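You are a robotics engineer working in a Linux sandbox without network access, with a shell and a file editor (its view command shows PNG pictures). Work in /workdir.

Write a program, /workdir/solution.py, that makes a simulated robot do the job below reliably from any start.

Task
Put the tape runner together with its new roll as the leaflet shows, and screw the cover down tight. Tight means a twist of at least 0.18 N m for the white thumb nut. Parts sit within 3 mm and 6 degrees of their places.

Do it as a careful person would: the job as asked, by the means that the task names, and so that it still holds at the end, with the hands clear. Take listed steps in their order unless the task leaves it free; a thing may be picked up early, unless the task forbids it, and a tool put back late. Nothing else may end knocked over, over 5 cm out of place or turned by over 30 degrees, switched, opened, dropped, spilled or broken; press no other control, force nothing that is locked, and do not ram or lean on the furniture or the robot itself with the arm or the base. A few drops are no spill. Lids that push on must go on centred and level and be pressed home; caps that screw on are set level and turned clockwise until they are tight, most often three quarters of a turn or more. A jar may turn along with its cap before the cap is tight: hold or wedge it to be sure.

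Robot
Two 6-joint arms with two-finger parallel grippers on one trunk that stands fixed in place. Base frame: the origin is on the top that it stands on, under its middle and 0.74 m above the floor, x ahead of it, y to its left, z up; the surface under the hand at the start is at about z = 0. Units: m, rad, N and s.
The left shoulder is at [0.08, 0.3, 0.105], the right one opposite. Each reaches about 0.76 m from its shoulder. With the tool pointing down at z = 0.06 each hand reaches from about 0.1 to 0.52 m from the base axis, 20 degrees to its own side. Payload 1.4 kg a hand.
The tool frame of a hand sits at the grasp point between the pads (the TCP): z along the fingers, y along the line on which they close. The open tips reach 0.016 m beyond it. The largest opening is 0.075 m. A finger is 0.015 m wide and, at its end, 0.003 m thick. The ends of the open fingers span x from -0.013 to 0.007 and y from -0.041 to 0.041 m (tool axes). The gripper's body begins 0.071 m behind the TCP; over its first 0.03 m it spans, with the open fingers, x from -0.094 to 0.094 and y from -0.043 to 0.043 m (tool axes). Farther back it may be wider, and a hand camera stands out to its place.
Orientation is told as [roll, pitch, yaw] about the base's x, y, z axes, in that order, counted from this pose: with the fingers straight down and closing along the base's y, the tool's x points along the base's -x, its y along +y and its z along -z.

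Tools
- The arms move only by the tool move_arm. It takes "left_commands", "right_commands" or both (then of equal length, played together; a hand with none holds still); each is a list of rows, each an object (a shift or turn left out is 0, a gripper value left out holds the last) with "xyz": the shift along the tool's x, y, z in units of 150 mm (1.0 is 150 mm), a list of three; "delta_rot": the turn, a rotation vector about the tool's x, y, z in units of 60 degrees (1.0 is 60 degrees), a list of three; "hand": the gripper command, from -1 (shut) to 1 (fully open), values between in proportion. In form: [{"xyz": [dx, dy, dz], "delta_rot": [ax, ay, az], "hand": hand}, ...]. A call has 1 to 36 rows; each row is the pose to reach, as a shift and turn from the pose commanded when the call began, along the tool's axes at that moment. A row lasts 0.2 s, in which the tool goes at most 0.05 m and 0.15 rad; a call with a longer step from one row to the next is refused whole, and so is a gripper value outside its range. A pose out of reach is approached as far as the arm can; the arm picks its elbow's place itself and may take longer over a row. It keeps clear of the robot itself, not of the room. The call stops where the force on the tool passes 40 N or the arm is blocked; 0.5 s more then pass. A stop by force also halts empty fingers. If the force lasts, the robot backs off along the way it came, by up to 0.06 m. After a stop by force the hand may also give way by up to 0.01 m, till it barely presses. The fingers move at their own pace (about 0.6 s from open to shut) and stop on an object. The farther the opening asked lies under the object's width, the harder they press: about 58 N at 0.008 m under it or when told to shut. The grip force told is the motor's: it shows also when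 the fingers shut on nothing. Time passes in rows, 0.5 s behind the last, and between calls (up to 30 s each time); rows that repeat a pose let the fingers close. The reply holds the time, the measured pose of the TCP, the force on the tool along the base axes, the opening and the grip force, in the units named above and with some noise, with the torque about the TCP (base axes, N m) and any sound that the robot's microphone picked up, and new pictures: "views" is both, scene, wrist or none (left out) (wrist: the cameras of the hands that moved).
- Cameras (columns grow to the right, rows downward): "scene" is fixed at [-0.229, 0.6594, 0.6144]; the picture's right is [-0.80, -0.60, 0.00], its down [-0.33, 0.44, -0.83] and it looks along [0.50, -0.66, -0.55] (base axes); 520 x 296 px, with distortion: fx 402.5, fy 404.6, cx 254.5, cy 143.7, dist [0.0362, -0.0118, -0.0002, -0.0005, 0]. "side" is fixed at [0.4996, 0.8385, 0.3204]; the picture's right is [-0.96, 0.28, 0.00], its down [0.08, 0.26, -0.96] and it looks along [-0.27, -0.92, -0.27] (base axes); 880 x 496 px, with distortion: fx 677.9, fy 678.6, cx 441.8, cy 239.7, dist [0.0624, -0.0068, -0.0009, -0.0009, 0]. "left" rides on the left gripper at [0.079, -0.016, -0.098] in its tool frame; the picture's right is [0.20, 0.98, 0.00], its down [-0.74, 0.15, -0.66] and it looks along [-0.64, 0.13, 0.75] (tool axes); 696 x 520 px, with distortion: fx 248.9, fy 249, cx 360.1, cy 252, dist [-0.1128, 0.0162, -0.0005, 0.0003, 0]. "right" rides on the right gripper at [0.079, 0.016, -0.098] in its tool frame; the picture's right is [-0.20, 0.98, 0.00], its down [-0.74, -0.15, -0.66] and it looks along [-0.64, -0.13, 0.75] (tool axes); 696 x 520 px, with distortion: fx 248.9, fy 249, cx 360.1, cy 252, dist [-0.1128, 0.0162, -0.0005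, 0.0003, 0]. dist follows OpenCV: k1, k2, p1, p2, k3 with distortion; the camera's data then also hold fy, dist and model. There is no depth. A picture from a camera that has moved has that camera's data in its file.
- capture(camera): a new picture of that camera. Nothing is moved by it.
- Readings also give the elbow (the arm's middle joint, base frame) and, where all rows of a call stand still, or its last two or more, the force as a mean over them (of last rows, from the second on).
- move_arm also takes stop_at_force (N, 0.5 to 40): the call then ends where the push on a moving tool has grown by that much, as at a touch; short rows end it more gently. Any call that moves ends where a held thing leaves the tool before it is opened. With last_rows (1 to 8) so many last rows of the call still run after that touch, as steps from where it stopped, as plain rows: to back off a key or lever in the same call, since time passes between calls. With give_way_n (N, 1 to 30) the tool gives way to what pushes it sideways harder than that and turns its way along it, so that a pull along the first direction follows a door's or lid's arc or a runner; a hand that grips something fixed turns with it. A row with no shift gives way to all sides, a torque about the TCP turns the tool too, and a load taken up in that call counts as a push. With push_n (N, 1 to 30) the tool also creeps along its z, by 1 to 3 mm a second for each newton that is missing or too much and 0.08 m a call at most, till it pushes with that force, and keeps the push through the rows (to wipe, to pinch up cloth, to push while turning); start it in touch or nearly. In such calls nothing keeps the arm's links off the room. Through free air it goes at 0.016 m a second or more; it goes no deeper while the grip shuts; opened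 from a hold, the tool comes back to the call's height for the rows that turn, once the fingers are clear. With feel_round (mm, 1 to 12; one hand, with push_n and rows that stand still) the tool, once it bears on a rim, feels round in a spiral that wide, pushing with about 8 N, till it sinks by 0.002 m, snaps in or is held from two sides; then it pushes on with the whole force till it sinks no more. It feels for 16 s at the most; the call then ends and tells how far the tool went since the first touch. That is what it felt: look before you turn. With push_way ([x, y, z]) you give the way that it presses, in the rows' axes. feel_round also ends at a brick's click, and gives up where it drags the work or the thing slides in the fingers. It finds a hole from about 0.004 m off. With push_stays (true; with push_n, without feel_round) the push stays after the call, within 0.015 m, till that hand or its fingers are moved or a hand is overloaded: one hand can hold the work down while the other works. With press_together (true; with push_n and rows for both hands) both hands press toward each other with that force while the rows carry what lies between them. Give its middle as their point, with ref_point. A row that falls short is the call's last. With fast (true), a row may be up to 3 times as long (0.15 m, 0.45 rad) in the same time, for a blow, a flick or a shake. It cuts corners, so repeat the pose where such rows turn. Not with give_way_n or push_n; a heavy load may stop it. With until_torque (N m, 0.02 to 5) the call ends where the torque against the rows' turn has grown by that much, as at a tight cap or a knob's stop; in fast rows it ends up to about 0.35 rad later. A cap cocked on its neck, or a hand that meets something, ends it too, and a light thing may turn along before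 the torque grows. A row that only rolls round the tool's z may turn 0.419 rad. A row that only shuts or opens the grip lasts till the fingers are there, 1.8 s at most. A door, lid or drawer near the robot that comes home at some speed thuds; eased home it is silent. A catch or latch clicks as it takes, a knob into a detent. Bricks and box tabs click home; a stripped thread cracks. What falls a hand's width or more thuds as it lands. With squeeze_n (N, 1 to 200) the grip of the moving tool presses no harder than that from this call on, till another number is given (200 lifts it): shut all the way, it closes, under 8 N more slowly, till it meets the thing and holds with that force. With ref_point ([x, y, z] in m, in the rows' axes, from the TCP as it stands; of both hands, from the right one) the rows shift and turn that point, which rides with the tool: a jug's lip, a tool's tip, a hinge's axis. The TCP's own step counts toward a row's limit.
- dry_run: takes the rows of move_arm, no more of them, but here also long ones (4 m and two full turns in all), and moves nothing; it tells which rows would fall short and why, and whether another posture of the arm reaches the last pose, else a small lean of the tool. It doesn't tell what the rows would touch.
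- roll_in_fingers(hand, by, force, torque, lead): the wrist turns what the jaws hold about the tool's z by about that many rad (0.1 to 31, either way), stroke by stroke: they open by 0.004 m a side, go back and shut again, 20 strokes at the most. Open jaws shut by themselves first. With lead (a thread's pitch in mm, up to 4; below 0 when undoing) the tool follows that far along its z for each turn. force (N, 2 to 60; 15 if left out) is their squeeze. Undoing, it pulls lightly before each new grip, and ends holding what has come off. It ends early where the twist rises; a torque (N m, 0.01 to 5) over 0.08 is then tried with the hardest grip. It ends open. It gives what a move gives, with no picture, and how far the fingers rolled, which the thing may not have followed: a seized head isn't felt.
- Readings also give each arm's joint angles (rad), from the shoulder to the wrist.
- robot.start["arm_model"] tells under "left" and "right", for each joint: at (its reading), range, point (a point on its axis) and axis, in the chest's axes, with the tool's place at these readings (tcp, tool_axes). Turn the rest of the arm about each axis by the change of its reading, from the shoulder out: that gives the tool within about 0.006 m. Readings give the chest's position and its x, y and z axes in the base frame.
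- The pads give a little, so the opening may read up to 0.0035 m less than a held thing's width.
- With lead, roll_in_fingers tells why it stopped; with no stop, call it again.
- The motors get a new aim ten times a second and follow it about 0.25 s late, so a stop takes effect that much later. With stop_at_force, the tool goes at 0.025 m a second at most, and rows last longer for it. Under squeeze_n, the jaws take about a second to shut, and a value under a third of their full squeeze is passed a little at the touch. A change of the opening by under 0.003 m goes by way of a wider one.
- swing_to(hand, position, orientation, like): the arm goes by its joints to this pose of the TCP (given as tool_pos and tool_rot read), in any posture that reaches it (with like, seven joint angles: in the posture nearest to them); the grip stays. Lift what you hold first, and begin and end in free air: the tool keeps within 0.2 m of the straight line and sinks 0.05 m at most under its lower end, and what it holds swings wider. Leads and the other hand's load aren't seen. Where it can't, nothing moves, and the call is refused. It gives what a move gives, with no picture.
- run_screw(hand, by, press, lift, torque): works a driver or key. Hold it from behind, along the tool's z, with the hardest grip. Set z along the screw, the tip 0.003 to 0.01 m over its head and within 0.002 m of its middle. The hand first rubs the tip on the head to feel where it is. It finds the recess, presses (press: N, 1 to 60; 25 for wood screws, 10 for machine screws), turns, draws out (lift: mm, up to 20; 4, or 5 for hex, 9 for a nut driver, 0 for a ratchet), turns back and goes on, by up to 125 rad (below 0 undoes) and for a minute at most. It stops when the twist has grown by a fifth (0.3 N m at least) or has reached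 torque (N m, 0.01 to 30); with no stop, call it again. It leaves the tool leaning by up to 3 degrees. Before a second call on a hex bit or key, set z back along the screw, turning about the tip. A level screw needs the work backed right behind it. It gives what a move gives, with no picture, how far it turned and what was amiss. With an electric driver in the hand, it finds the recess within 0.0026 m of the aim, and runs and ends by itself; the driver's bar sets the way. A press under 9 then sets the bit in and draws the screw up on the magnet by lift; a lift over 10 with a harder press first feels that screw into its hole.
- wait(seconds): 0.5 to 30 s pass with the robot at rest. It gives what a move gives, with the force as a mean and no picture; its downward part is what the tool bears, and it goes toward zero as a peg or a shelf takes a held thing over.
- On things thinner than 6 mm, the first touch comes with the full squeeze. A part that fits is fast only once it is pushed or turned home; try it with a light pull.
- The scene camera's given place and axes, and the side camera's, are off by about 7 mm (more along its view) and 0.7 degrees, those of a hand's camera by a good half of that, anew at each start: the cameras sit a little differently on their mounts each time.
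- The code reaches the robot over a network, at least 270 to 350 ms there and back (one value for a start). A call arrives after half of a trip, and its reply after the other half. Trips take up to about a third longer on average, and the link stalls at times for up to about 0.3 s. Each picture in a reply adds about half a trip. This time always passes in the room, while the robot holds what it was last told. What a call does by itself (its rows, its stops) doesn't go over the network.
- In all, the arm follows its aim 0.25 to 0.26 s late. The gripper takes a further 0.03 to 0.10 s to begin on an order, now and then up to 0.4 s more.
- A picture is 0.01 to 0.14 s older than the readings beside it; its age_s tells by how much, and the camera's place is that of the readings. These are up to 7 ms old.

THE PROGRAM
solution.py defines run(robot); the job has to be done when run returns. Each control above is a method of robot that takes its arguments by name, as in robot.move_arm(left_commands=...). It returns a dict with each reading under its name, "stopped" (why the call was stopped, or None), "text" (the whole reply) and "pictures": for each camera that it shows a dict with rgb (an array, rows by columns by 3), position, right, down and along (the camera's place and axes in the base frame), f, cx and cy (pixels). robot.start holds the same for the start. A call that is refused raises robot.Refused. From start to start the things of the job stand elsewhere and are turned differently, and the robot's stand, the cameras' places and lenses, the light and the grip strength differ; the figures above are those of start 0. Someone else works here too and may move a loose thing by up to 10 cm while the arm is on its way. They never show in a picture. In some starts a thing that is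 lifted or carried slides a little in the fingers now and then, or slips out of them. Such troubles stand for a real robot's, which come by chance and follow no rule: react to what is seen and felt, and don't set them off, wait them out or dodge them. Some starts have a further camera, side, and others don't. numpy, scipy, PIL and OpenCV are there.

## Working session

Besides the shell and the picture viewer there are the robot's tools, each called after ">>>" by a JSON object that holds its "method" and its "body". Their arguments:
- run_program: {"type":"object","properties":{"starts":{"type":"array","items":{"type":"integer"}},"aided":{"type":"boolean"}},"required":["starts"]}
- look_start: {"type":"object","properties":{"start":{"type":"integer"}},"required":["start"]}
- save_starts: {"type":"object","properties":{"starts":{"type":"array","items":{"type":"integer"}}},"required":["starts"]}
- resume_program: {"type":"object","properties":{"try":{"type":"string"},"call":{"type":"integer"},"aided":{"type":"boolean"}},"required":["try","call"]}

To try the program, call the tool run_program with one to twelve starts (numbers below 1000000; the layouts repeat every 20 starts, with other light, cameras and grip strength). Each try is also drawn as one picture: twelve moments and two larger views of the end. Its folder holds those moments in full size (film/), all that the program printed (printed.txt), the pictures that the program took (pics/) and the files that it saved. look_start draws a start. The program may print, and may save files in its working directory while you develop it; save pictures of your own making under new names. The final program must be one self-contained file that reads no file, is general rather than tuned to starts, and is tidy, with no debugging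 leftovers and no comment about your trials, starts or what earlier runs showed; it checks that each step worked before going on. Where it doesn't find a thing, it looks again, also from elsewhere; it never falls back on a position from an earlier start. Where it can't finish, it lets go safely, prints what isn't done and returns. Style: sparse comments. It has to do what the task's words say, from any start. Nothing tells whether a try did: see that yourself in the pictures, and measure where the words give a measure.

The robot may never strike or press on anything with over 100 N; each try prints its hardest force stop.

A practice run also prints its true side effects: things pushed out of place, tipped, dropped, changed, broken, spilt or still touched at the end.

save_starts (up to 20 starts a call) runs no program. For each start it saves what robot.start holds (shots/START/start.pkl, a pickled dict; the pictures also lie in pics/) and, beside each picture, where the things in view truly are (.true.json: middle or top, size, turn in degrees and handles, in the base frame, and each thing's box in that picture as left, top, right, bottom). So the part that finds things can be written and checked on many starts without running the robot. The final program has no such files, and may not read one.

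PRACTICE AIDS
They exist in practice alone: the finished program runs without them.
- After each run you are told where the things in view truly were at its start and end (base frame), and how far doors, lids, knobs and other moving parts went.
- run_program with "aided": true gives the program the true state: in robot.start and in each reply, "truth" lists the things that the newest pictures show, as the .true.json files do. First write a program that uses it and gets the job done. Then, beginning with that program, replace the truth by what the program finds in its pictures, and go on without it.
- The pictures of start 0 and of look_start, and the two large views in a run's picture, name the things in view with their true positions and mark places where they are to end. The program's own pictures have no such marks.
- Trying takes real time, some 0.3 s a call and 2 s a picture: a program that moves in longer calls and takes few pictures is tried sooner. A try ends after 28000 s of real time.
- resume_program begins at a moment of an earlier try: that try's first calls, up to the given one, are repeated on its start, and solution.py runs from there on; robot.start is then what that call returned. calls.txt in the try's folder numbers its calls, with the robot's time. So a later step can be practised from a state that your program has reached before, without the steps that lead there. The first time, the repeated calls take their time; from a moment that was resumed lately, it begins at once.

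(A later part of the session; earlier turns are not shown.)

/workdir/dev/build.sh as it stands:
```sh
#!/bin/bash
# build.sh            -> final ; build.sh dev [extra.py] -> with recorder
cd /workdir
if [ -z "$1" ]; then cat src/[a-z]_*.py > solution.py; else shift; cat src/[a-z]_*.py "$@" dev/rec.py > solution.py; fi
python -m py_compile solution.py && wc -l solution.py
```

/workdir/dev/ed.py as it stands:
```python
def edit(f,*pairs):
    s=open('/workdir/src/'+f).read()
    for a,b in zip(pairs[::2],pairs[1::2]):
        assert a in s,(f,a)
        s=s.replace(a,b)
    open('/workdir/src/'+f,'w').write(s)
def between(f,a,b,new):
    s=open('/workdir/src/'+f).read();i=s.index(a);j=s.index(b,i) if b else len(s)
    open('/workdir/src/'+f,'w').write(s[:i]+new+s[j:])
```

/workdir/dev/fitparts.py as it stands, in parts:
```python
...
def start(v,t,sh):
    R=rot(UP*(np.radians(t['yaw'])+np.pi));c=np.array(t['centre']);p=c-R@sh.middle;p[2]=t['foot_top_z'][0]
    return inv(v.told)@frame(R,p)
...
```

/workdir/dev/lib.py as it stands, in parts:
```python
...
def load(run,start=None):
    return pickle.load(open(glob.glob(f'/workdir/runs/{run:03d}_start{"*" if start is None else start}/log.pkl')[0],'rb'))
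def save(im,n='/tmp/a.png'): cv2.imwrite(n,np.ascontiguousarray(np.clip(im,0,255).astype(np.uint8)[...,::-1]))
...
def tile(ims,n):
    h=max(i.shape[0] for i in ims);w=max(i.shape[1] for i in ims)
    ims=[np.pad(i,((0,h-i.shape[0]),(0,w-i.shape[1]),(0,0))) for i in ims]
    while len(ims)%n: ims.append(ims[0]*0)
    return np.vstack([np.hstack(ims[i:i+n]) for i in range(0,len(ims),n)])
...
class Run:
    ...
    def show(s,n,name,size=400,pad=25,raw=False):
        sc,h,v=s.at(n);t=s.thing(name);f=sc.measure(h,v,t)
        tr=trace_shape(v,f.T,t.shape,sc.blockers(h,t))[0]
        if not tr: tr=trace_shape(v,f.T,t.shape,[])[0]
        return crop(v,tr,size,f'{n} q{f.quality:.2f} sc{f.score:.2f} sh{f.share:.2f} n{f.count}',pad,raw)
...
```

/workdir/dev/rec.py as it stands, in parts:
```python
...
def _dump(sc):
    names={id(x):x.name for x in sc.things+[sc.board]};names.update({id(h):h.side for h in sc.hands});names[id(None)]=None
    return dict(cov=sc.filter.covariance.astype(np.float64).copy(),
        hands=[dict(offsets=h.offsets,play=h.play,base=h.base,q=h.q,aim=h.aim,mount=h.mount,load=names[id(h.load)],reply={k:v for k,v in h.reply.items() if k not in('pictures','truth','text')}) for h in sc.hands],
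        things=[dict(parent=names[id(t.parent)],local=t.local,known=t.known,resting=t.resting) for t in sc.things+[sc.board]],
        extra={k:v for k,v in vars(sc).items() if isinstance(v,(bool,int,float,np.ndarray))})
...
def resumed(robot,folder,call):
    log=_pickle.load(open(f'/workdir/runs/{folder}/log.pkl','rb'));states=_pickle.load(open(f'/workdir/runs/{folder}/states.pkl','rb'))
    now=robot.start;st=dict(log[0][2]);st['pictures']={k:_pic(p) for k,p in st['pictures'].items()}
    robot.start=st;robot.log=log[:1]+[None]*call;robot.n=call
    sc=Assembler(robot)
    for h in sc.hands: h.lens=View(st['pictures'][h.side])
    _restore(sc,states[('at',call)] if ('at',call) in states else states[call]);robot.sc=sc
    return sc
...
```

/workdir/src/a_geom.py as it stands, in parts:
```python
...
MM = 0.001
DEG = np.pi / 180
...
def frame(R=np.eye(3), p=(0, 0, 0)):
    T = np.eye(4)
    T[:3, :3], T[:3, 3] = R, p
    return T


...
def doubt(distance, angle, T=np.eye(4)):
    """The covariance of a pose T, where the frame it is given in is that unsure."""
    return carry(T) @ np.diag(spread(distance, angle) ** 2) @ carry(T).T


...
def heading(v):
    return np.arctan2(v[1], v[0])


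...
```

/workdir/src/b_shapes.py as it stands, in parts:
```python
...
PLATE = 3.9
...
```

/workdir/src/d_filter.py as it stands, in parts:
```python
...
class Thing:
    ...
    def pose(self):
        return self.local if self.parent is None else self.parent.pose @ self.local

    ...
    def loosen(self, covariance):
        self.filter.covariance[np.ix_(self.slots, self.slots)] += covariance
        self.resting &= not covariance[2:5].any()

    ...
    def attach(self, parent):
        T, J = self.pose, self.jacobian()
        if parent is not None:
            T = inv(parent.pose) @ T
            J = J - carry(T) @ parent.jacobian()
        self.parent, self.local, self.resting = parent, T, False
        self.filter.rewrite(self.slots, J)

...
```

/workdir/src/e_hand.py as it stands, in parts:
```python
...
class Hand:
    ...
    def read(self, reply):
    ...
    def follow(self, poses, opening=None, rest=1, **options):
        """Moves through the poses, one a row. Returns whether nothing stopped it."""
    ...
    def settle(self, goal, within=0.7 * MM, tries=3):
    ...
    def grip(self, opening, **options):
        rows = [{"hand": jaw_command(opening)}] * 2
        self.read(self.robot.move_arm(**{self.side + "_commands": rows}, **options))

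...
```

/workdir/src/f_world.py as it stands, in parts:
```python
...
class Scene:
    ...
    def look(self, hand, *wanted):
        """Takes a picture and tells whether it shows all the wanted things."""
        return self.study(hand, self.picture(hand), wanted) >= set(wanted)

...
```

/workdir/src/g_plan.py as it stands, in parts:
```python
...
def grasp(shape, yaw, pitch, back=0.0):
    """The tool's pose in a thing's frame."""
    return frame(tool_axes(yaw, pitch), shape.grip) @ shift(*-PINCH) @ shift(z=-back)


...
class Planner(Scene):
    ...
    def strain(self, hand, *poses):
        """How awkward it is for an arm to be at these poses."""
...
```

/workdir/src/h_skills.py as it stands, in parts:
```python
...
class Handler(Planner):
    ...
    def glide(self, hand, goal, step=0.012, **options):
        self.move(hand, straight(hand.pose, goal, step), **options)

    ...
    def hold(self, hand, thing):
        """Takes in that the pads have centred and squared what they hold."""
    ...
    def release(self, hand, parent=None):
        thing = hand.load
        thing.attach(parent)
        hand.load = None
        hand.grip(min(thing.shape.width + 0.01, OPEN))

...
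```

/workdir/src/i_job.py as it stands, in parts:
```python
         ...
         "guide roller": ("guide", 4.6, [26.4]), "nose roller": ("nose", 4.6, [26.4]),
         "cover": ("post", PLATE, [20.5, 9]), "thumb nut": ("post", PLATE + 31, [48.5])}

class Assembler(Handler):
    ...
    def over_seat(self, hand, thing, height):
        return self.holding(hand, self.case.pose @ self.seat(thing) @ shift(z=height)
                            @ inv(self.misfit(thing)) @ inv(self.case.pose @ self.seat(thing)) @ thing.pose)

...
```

View /workdir/runs/015_start0/film.png

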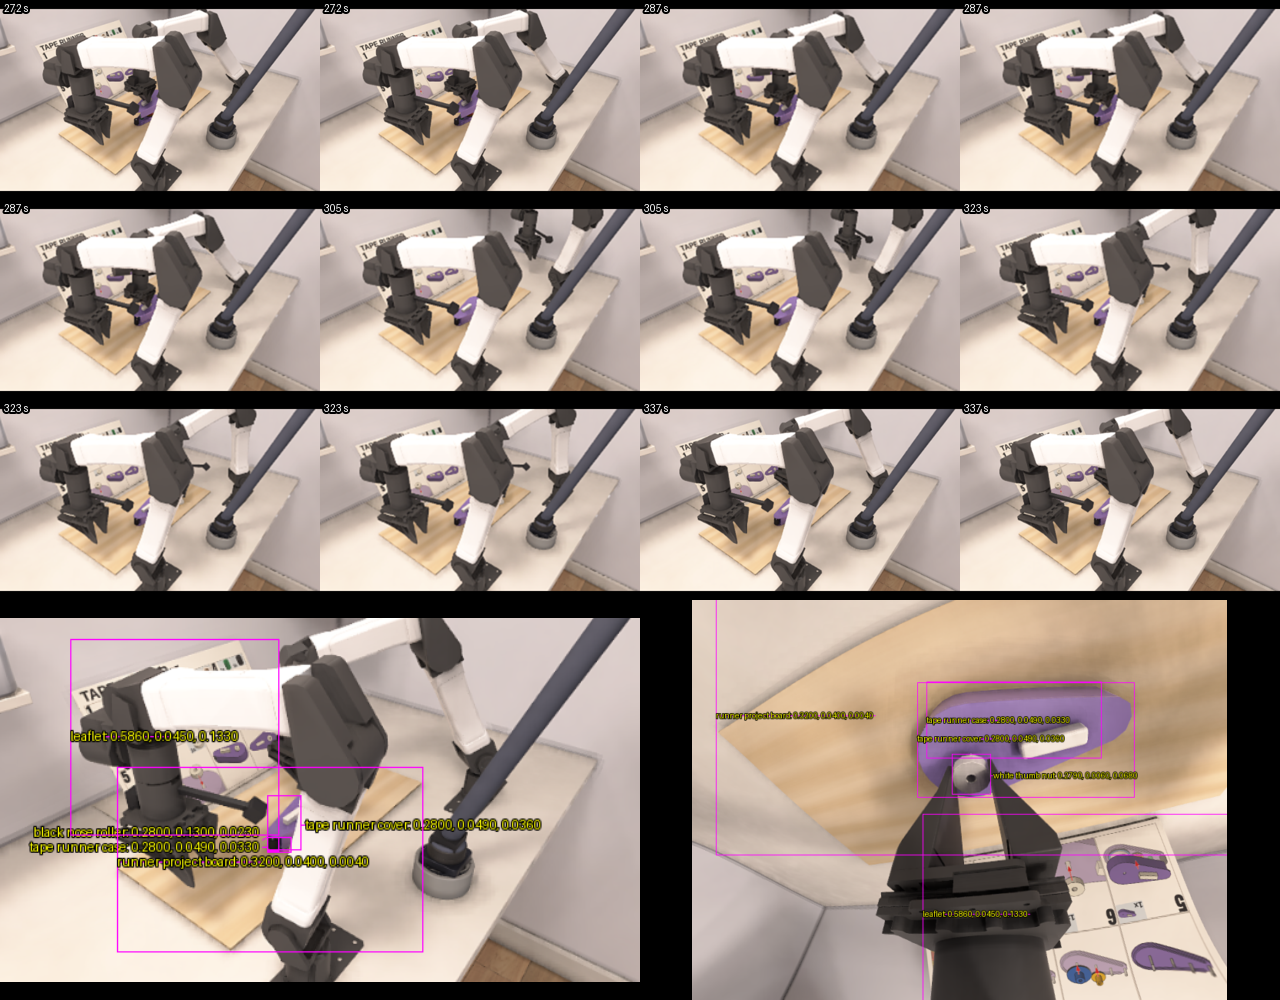

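```bash
cd /workdir; python - <<'E'
exec(open('dev/ed.py').read())
edit('i_job.py','"cover": ("post", PLATE, [20.5, 9]), "thumb nut": ("post", PLATE + 31, [48.5])','"cover": ("post", 5.4, [20.5, 9]), "thumb nut": ("post", 36.4, [48.5])')
E
cat > dev/x6.py <<'E'
def run(robot):
    sc=resumed(robot,'015_start0',187)
    h=sc.nut.parent;nut=sc.nut
    for height in (10,7,4,1):
        sc.glide(h,sc.over_seat(h,nut,height*MM),0.002,rest=2)
        sc.look(h,nut,sc.cover)
    REC.states[('at',REC.n)]=_dump(sc)
    for k in range(3):
        r=robot.roll_in_fingers(hand=h.side,by=6.28,lead=1.0,torque=0.06)
        print(r['text'])
        h.read(r);h.aim=h.reading
        if h.load: nut.attach(sc.case);h.load=None
        nut.loosen(doubt([0.7*MM,0.7*MM,3*MM],[0.03,0.03,0.01]))
        sc.look(h,nut,sc.cover)
E
dev/build.sh dev dev/x6.py
```

```text
1778 solution.py
```

>>> {"method": "resume_program", "body": {"try": "015_start0", "call": 187, "aided": true}}

```text
start 0: the program ran to its end; ended at 440 s after 14 calls; force stops 0; side effects: none; picture: runs/016_start0/film.png
truly, at the start (base frame, m): tape runner case middle [0.28, 0.048, 0.033], turned -90.0 degrees; large drive wheel middle [0.424, 0.046, 0.021], turned -133.0 degrees; small drive wheel middle [0.459, 0.333, 0.021], turned -79.0 degrees; new tape roll middle [0.21, 0.296, 0.016], turned 146.0 degrees; red winding spool middle [0.384, 0.203, 0.016], turned -56.0 degrees; black nose roller middle [0.195, -0.03, 0.018], turned 76.0 degrees; green guide roller middle [0.16, -0.185, 0.01], turned -94.0 degrees; tape runner cover middle [0.366, -0.196, 0.031], turned -122.0 degrees; white thumb nut middle [0.229, -0.09, 0.015], turned 99.0 degrees; runner project board middle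 [0.32, 0.04, 0.004], turned -90.0 degrees; leaflet middle [0.586, 0.045, 0.133], turned -90.0 degrees
truly, at the end (base frame, m): tape runner case middle [0.322, 0.016, 0.033], turned 170.0 degrees; large drive wheel middle [0.279, 0.024, 0.026], turned 140.0 degrees; small drive wheel middle [0.329, 0.015, 0.026], turned -164.0 degrees; new tape roll middle [0.279, 0.024, 0.026], turned 29.0 degrees; red winding spool middle [0.329, 0.014, 0.026], turned 158.0 degrees; black nose roller middle [0.403, 0.002, 0.023], turned -24.0 degrees; green guide roller middle [0.367, 0.003, 0.023], turned -120.0 degrees; tape runner cover middle [0.321, 0.016, 0.036], turned 170.0 degrees; white thumb nut middle [0.28, 0.024, 0.055], turned 28.0 degrees; runner project board middle [0.32, 0.04, 0.004], turned -90.0 degrees; leaflet middle [0.586, 0.045, 0.133], turned -90.0 degrees
5.707
strokes: 4
stopped: the twist at the wrist rose to the torque asked for
t: 439.8
left_tool_pos: [0.2221, 0.3403, 0.1396]
left_tool_rot: [0.021, -0.01, 0.262]
left_wrist_force: [-0.4, -0.1, 0.3]
left_mean force: [-0.03, -0.2, 0.03]
left_torque: [0.0, -0.02, -0.01]
left_grip_width: 0.0436
left_gripper_force: 0.0
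left_joint angles: [-0.23, -0.241, 0.0, 1.977, 1.395, 1.592, 0.03]
left_elbow: [0.0209, 0.2891, 0.3617]
right_tool_pos: [0.2799, 0.0276, 0.0766]
right_tool_rot: [0.044, 0.051, -0.352]
right_wrist_force: [-0.7, -0.3, -0.3]
right_mean force: [-0.43, -0.23, 0.11]
right_torque: [0.01, 0.0, 0.02]
right_grip_width: 0.0416
right_gripper_force: 0.1
right_joint angles: [0.848, 0.515, 0.0, 1.377, 1.227, 1.508, 1.203]
right_elbow: [0.1572, -0.1862, 0.3343]
chest position: [0.0, -0.0, 0.1048]
chest axes: [[1.0, 0.0, 0.0], [0.0, 1.0, 0.0], [0.0, 0.0, 1.0]]
fingers rolled: 6.283
strokes: 5
calls 201 pics 7 cpu 1
```

```bash
cd /workdir; grep -v '^left_\|^chest' runs/016_start0/trace.txt | cut -c1-260; cat runs/016_start0/calls.txt | tail -16
```

```text
   188 mv r n3 at [276.   5.  76.] short [ 0.5 -0.2 -1.3] [ 0.1 -0.1 -0.1] F[-0.3 -0.1  0.6] w26.3  misfit [ 0.1  0.5 11.3] [0.1 0.1 0. ]
   189 see cover True q0.99 sc0.76 sh0.61 su2 d[ 0.2 -0.5  0. ] [ 0.  0. -0.] tilt0.4 misfit [-0.7  0.3 -0. ] [ 0.3  0.2 -0.1]
   189 see thumb nut True q0.98 sc0.50 sh0.61 su3 d[-0.2  0.   0. ] [-0.  -0.2  0. ] tilt0.2 misfit [ 0.5  0.1 11.4] [-0.2  0.   0. ]
   190 mv r n3 at [276.   4.  72.] short [ 0.   0.2 -0.1] [ 0.3  0.1 -0. ] F[-1.9 -1.  -0.5] w26.3  misfit [-0.3  0.   7.1] [-0.1  0.3  0. ]
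   191 see cover True q0.99 sc0.76 sh0.59 su3 d[-0.1 -0.7 -0. ] [0.1 0.  0. ] tilt0.4 misfit [-0.8  0.3 -0. ] [ 0.3  0.2 -0.1]
   191 see thumb nut True q0.96 sc0.52 sh0.61 su1 d[-0.1  0.   0. ] [ 0.  -0.3  0.1] tilt0.4 misfit [0.1 0.  6.8] [-0.3  0.3  0. ]
   192 mv r n2 at [276.   4.  70.] short [-0.3  0.3 -0.5] [-0.1 -0.   0.1] F[ 0.1 -0.9  2.2] w26.3  misfit [-0.3 -0.3  4.5] [ 0.  -0.1  0. ]
   193 see cover True q0.99 sc0.76 sh0.59 su1 d[-0.  -0.4  0.1] [0.  0.2 0.1] tilt0.5 misfit [-0.9  0.3 -0. ] [ 0.4  0.2 -0.1]
   193 see thumb nut True q0.97 sc0.55 sh0.61 su1 d[-0.1 -0.   0. ] [ 0.  -0.2  0.1] tilt0.2 misfit [-0.2 -0.2  4.7] [-0.3  0.   0. ]
   194 mv r n2 at [276.   4.  69.] short [ 0.4  0.4 -2.7] [-0.1  0.1  0. ] F[ 1.7  2.3 10.9] w26.3  misfit [-0.3  0.4  3.7] [-0.1 -0.1  0. ]
   195 see cover True q0.99 sc0.76 sh0.59 su3 d[ 0.2 -0.2  0.5] [0. 0. 0.] tilt0.5 misfit [-0.9  0.3 -0.1] [ 0.4  0.1 -0.1]
   195 see thumb nut True q0.96 sc0.54 sh0.61 su1 d[-0.1 -0.   0. ] [ 0.  -0.2  0. ] tilt0.3 misfit [-0.1 -0.1  4.3] [-0.4 -0.1  0. ]
    196 roll_in_fingers {'hand': 'right', 'by': 6.28, 'lead': 1.0, 'torque': 0.06} t: 362.2 left_tool_pos: [0.2222, 0.3405, 0.1395] left_tool_rot: [0.021, -0.01, 0.26] left_wrist_force: [0.6, -0.7, 0.1] left_mean force: [0.28, 0.14, 0.17] left_torque: [0.01, 0
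t: 362.2
right_tool_pos: [0.2734, 0.0128, 0.0719]
right_tool_rot: [0.058, 0.017, 0.133]
right_wrist_force: [0.3, -1.2, 0.2]
right_mean force: [-0.39, -0.37, -0.24]
right_torque: [-0.01, 0.01, -0.03]
right_grip_width: 0.0418
right_gripper_force: 0.0
right_joint angles: [0.869, 0.522, 0.0, 1.379, 1.215, 1.515, 0.738]
right_elbow: [0.1589, -0.1815, 0.3339]
fingers rolled: 0.768
strokes: 2
stopped: the twist at the wrist rose to the torque asked for
   197 see cover True q0.97 sc0.68 sh0.56 su5 d[ 0.4 -0.3  0.3] [-0.   0.1  0. ] tilt0.5 misfit [-1.   0.4 -0.2] [ 0.4  0.1 -0.1]
   197 see thumb nut True q0.97 sc0.62 sh1.00 su1 d[-0.1  0.   0.1] [ 0.7 -1.2 -0.2] tilt0.9 misfit [0.  0.7 5.5] [-0.9 -0.2  0. ]
    198 roll_in_fingers {'hand': 'right', 'by': 6.28, 'lead': 1.0, 'torque': 0.06} t: 404.0 left_tool_pos: [0.2222, 0.3404, 0.1395] left_tool_rot: [0.021, -0.01, 0.26] left_wrist_force: [0.3, 1.1, 0.2] left_mean force: [0.05, -0.1, 0.15] left_torque: [0.02, -0
t: 404.0
right_tool_pos: [0.2707, 0.021, 0.0745]
right_tool_rot: [0.032, -0.051, 1.737]
right_wrist_force: [-1.2, -2.2, -0.5]
right_mean force: [-1.14, -1.71, -0.59]
right_torque: [0.05, 0.0, -0.01]
right_grip_width: 0.0416
right_gripper_force: 0.1
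right_joint angles: [1.04, 0.562, 0.0, 1.295, 1.265, 1.515, -0.698]
right_elbow: [0.1399, -0.1624, 0.3322]
fingers rolled: 5.707
strokes: 4
stopped: the twist at the wrist rose to the torque asked for
   199 see cover False q0.05 sc0.02 sh0.52 su0 d[0. 0. 0.] [0. 0. 0.] tilt0.5 misfit [-1.   0.4 -0.2] [ 0.4  0.1 -0.1]
   199 see thumb nut True q0.99 sc0.58 sh1.00 su5 d[-8.6  3.7  0.4] [-0.8  0.1 -0.3] tilt0.1 misfit [7.3 5.8 5.3] [-0.2  0.   0. ]
    200 roll_in_fingers {'hand': 'right', 'by': 6.28, 'lead': 1.0, 'torque': 0.06} t: 439.8 left_tool_pos: [0.2221, 0.3403, 0.1396] left_tool_rot: [0.021, -0.01, 0.262] left_wrist_force: [-0.4, -0.1, 0.3] left_mean force: [-0.03, -0.2, 0.03] left_torque: [0.0,
t: 439.8
right_tool_pos: [0.2799, 0.0276, 0.0766]
right_tool_rot: [0.044, 0.051, -0.352]
right_wrist_force: [-0.7, -0.3, -0.3]
right_mean force: [-0.43, -0.23, 0.11]
right_torque: [0.01, 0.0, 0.02]
right_grip_width: 0.0416
right_gripper_force: 0.1
right_joint angles: [0.848, 0.515, 0.0, 1.377, 1.227, 1.508, 1.203]
right_elbow: [0.1572, -0.1862, 0.3343]
fingers rolled: 6.283
strokes: 5
   201 see cover False q0.03 sc0.01 sh0.63 su0 d[0. 0. 0.] [0. 0. 0.] tilt0.5 misfit [-1.   0.4 -0.2] [ 0.4  0.1 -0.1]
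   201 see thumb nut True q1.00 sc0.71 sh1.00 su8 d[-2.4 11.3  1.3] [ 0.3 -1.4 -0.1] tilt1.6 misfit [17.1  0.1  3.8] [-1.4  0.8  0. ]
186 336.5 s move_arm
187 336.8 s capture
188 338.9 s move_arm
189 339.2 s capture
190 341.3 s move_arm
191 341.6 s capture
192 343.5 s move_arm
193 343.8 s capture
194 345.8 s move_arm
195 346.1 s capture
196 362.2 s roll_in_fingers
197 362.5 s capture
198 404.0 s roll_in_fingers
199 404.3 s capture
200 439.8 s roll_in_fingers
201 440.2 s capture
```

View /workdir/runs/016_start0/film.png

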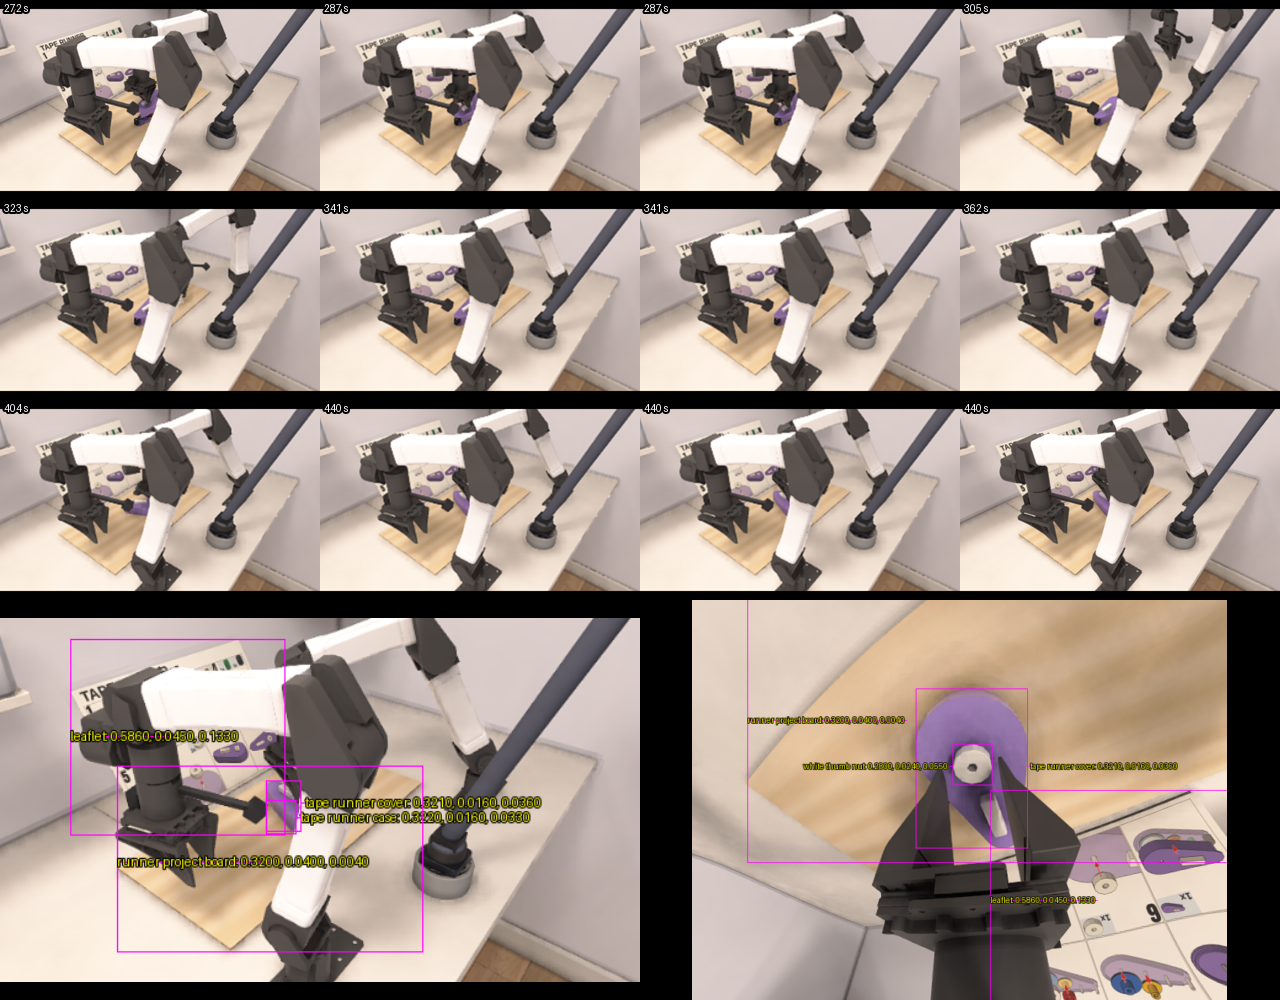

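```bash
cd /workdir; export OMP_NUM_THREADS=1; python - <<'E'
exec(open('dev/lib.py').read())
log=load(16)
for n,l in enumerate(log):
    if l and n>150 and l[2].get('truth'):
        T=l[2]['truth'];print(n,l[0],[(t['name'][-8:],t['centre'],t['yaw'],t['tilt'],t.get('foot_top_z')) for t in T if 'nut' in t['name'] or 'cover' in t['name']])
        if n==201: print(T)
r=Run(16)
save(tile([r.show(n,'thumb',400,25,True) for n in (189,195,197,199,201)],3))
E
```

```text
188 move_arm [('er cover', [0.28, 0.048, 0.036], -90.0, 0, [0.013, 0.058]), ('humb nut', [0.28, 0.006, 0.064], 40.0, 0, [0.057, 0.071])]
189 capture [('er cover', [0.28, 0.048, 0.036], -90.0, 0, [0.013, 0.058]), ('humb nut', [0.28, 0.006, 0.064], 40.0, 0, [0.057, 0.071])]
190 move_arm [('er cover', [0.28, 0.048, 0.036], -90.0, 0, [0.013, 0.058]), ('humb nut', [0.28, 0.006, 0.059], 40.0, 0, [0.052, 0.066])]
191 capture [('er cover', [0.28, 0.048, 0.036], -90.0, 0, [0.013, 0.058]), ('humb nut', [0.28, 0.006, 0.059], 40.0, 0, [0.052, 0.066])]
192 move_arm [('er cover', [0.28, 0.048, 0.036], -90.0, 0, [0.013, 0.058]), ('humb nut', [0.28, 0.006, 0.057], 40.0, 0, [0.05, 0.064])]
193 capture [('er cover', [0.28, 0.048, 0.036], -90.0, 0, [0.013, 0.058]), ('humb nut', [0.28, 0.006, 0.057], 40.0, 0, [0.05, 0.064])]
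194 move_arm [('er cover', [0.28, 0.048, 0.036], -90.0, 0, [0.013, 0.058]), ('humb nut', [0.28, 0.006, 0.057], 40.0, 0, [0.05, 0.064])]
195 capture [('er cover', [0.28, 0.048, 0.036], -90.0, 0, [0.013, 0.058]), ('humb nut', [0.28, 0.006, 0.057], 40.0, 0, [0.05, 0.064])]
196 roll_in_fingers [('er cover', [0.279, 0.048, 0.036], -90.0, 0, [0.013, 0.058]), ('humb nut', [0.279, 0.005, 0.057], -5.0, 0, [0.05, 0.064])]
197 capture [('er cover', [0.279, 0.048, 0.036], -90.0, 0, [0.013, 0.058]), ('humb nut', [0.279, 0.005, 0.057], -5.0, 0, [0.05, 0.064])]
198 roll_in_fingers [('er cover', [0.307, 0.041, 0.036], -141.0, 0, [0.013, 0.058]), ('humb nut', [0.274, 0.014, 0.056], 27.0, 0, [0.049, 0.063])]
199 capture [('er cover', [0.307, 0.041, 0.036], -141.0, 0, [0.013, 0.058]), ('humb nut', [0.274, 0.014, 0.056], 27.0, 0, [0.049, 0.063])]
200 roll_in_fingers [('er cover', [0.321, 0.016, 0.036], 170.0, 0, [0.013, 0.058]), ('humb nut', [0.28, 0.024, 0.055], 28.0, 0, [0.048, 0.062])]
201 capture [('er cover', [0.321, 0.016, 0.036], 170.0, 0, [0.013, 0.058]), ('humb nut', [0.28, 0.024, 0.055], 28.0, 0, [0.048, 0.062])]
[{'name': 'tape runner case', 'centre': [0.322, 0.016, 0.033], 'size': [0.175, 0.088, 0.049], 'yaw': 170.0, 'tilt': 0, 'foot_top_z': [0.008, 0.057]}, {'name': 'large drive wheel', 'centre': [0.279, 0.024, 0.026], 'size': [0.064, 0.064, 0.025], 'yaw': 140.0, 'tilt': 0, 'foot_top_z': [0.013, 0.038]}, {'name': 'small drive wheel', 'centre': [0.329, 0.015, 0.026], 'size': [0.036, 0.036, 0.025], 'yaw': -164.0, 'tilt': 0, 'foot_top_z': [0.013, 0.038]}, {'name': 'new tape roll', 'centre': [0.279, 0.024, 0.026], 'size': [0.054, 0.054, 0.015], 'yaw': 29.0, 'tilt': 0, 'foot_top_z': [0.018, 0.033]}, {'name': 'red winding spool', 'centre': [0.329, 0.014, 0.026], 'size': [0.03, 0.03,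 0.015], 'yaw': 158.0, 'tilt': 0, 'foot_top_z': [0.018, 0.033]}, {'name': 'black nose roller', 'centre': [0.403, 0.002, 0.023], 'size': [0.018, 0.018, 0.02], 'yaw': -24.0, 'tilt': 0, 'foot_top_z': [0.013, 0.033]}, {'name': 'green guide roller', 'centre': [0.367, 0.003, 0.023], 'size': [0.014, 0.014, 0.02], 'yaw': -120.0, 'tilt': 0, 'foot_top_z': [0.013, 0.033]}, {'name': 'tape runner cover', 'centre': [0.321, 0.016, 0.036], 'size': [0.175, 0.088, 0.045], 'yaw': 170.0, 'tilt': 0, 'foot_top_z': [0.013, 0.058]}, {'name': 'white thumb nut', 'centre': [0.28, 0.024, 0.055], 'size': [0.028, 0.028, 0.014], 'yaw': 28.0, 'tilt': 0, 'foot_top_z': [0.048, 0.062]}, {'name': 'runner project board', 'centre': [0.32, 0.04, 0.004], 'size': [0.6, 0.29, 0.008], 'yaw': -90.0, 'tilt': 0, 'foot_top_z': [0.0, 0.008]}, {'name': 'leaflet', 'centre': [0.586, 0.045, 0.133], 'size': [0.42, 0.193, 0.265], 'yaw': -90.0, 'tilt': 0, 'foot_top_z': [0.0, 0.265]}]
```

View /tmp/a.png

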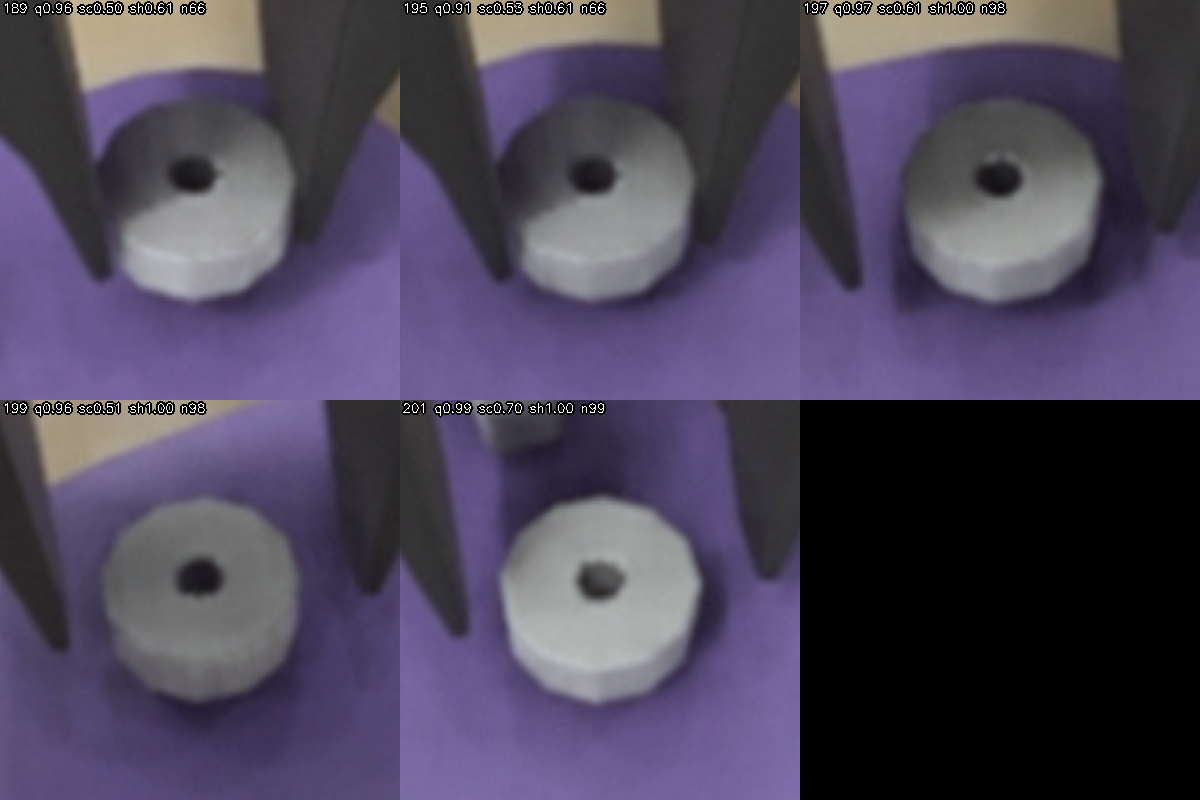

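```bash
cd /workdir; python - <<'E'
import pickle
s=pickle.load(open('shots/0/start.pkl','rb'));print(s['arm_model']['right']['range'])
E
cat > dev/x6.py <<'E'
def tr(r):
    return [(t['name'][-5:],t['centre'],t['yaw'],t['tilt']) for t in r.get('truth',[]) if 'nut' in t['name'] or 'cover' in t['name']]
def run(robot):
    sc=resumed(robot,'016_start0',195)
    h=sc.nut.parent;nut=sc.nut
    yaw0=heading(-h.pose[:2,0])
    print('  strain',[(a,round(sc.strain(h,frame(p=nut.pose[:3,3])@grasp(nut.shape,a*DEG,0)),1)) for a in range(-120,210,15)])
    hi=120*DEG;span=150*DEG
    def at(y): return frame(p=nut.pose[:3,3])@grasp(nut.shape,y,0)
    def sweep(a,b): return [at(y) for y in np.linspace(a,b,int(abs(a-b)/0.13)+2)[1:]]
    for k in range(15):
        if k:
            h.follow(sweep(heading(-h.pose[:2,0]),hi))
            sc.look(h,nut,sc.cover)
            h.settle(at(hi),1.0*MM,2)
            h.grip(0);sc.hold(h,nut)
        a=heading(-h.pose[:2,0])
        REC.states[('at',REC.n)]=_dump(sc)
        h.follow([h.pose]*3+sweep(a,hi-span),push_n=12,until_torque=0.35)
        r=h.reply;print('  stroke',k,'turned',round((a-heading(-h.pose[:2,0]))/DEG),r['right_torque'],r.get('sound'),tr(r),[l for l in r['text'].split('\n') if not l.startswith(('left','right','chest'))])
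        h.aim=h.reading
        sc.release(h,sc.case)
        nut.loosen(doubt([0.7*MM,0.7*MM,1*MM],[0.02,0.02,0.01]));sc.case.loosen(doubt([1*MM,1*MM,0],[0,0,0.03]))
E
dev/build.sh dev dev/x6.py
```

```text
[[-2.58309, 3.01942], [-1.53589, 2.05949], [0.0, 0.0], [0.03491, 3.05433], [-1.53589, 1.53589], [0.03491, 3.10669], [-2.05949, 2.05949]]
1787 solution.py
```

>>> {"method": "resume_program", "body": {"try": "016_start0", "call": 195, "aided": true}}

```text
start 0: the program ran to its end; ended at 592 s after 100 calls; force stops 0; side effects: runner cover is still touched; picture: runs/017_start0/film.png
truly, at the start (base frame, m): tape runner case middle [0.28, 0.048, 0.033], turned -90.0 degrees; large drive wheel middle [0.424, 0.046, 0.021], turned -133.0 degrees; small drive wheel middle [0.459, 0.333, 0.021], turned -79.0 degrees; new tape roll middle [0.21, 0.296, 0.016], turned 146.0 degrees; red winding spool middle [0.384, 0.203, 0.016], turned -56.0 degrees; black nose roller middle [0.195, -0.03, 0.018], turned 76.0 degrees; green guide roller middle [0.16, -0.185, 0.01], turned -94.0 degrees; tape runner cover middle [0.366, -0.196, 0.031], turned -122.0 degrees; white thumb nut middle [0.229, -0.09, 0.015], turned 99.0 degrees; runner project board middle [0.32, 0.04, 0.004], turned -90.0 degrees; leaflet middle [0.586, 0.045, 0.133], turned -90.0 degrees
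truly, at the end (base frame, m): tape runner case middle [0.274, 0.052, 0.032], turned -103.0 degrees; black nose roller middle [0.291, 0.132, 0.023], turned 64.0 degrees; green guide roller middle [0.288, 0.097, 0.023], turned -32.0 degrees; tape runner cover middle [0.273, 0.053, 0.035], turned -102.0 degrees; white thumb nut middle [0.264, 0.01, 0.051], turned 116.0 degrees; runner project board middle [0.319, 0.04, 0.004], turned -90.0 degrees; leaflet middle [0.586, 0.045, 0.133], turned -90.0 degrees

calls 295 pics 14 cpu 3
```

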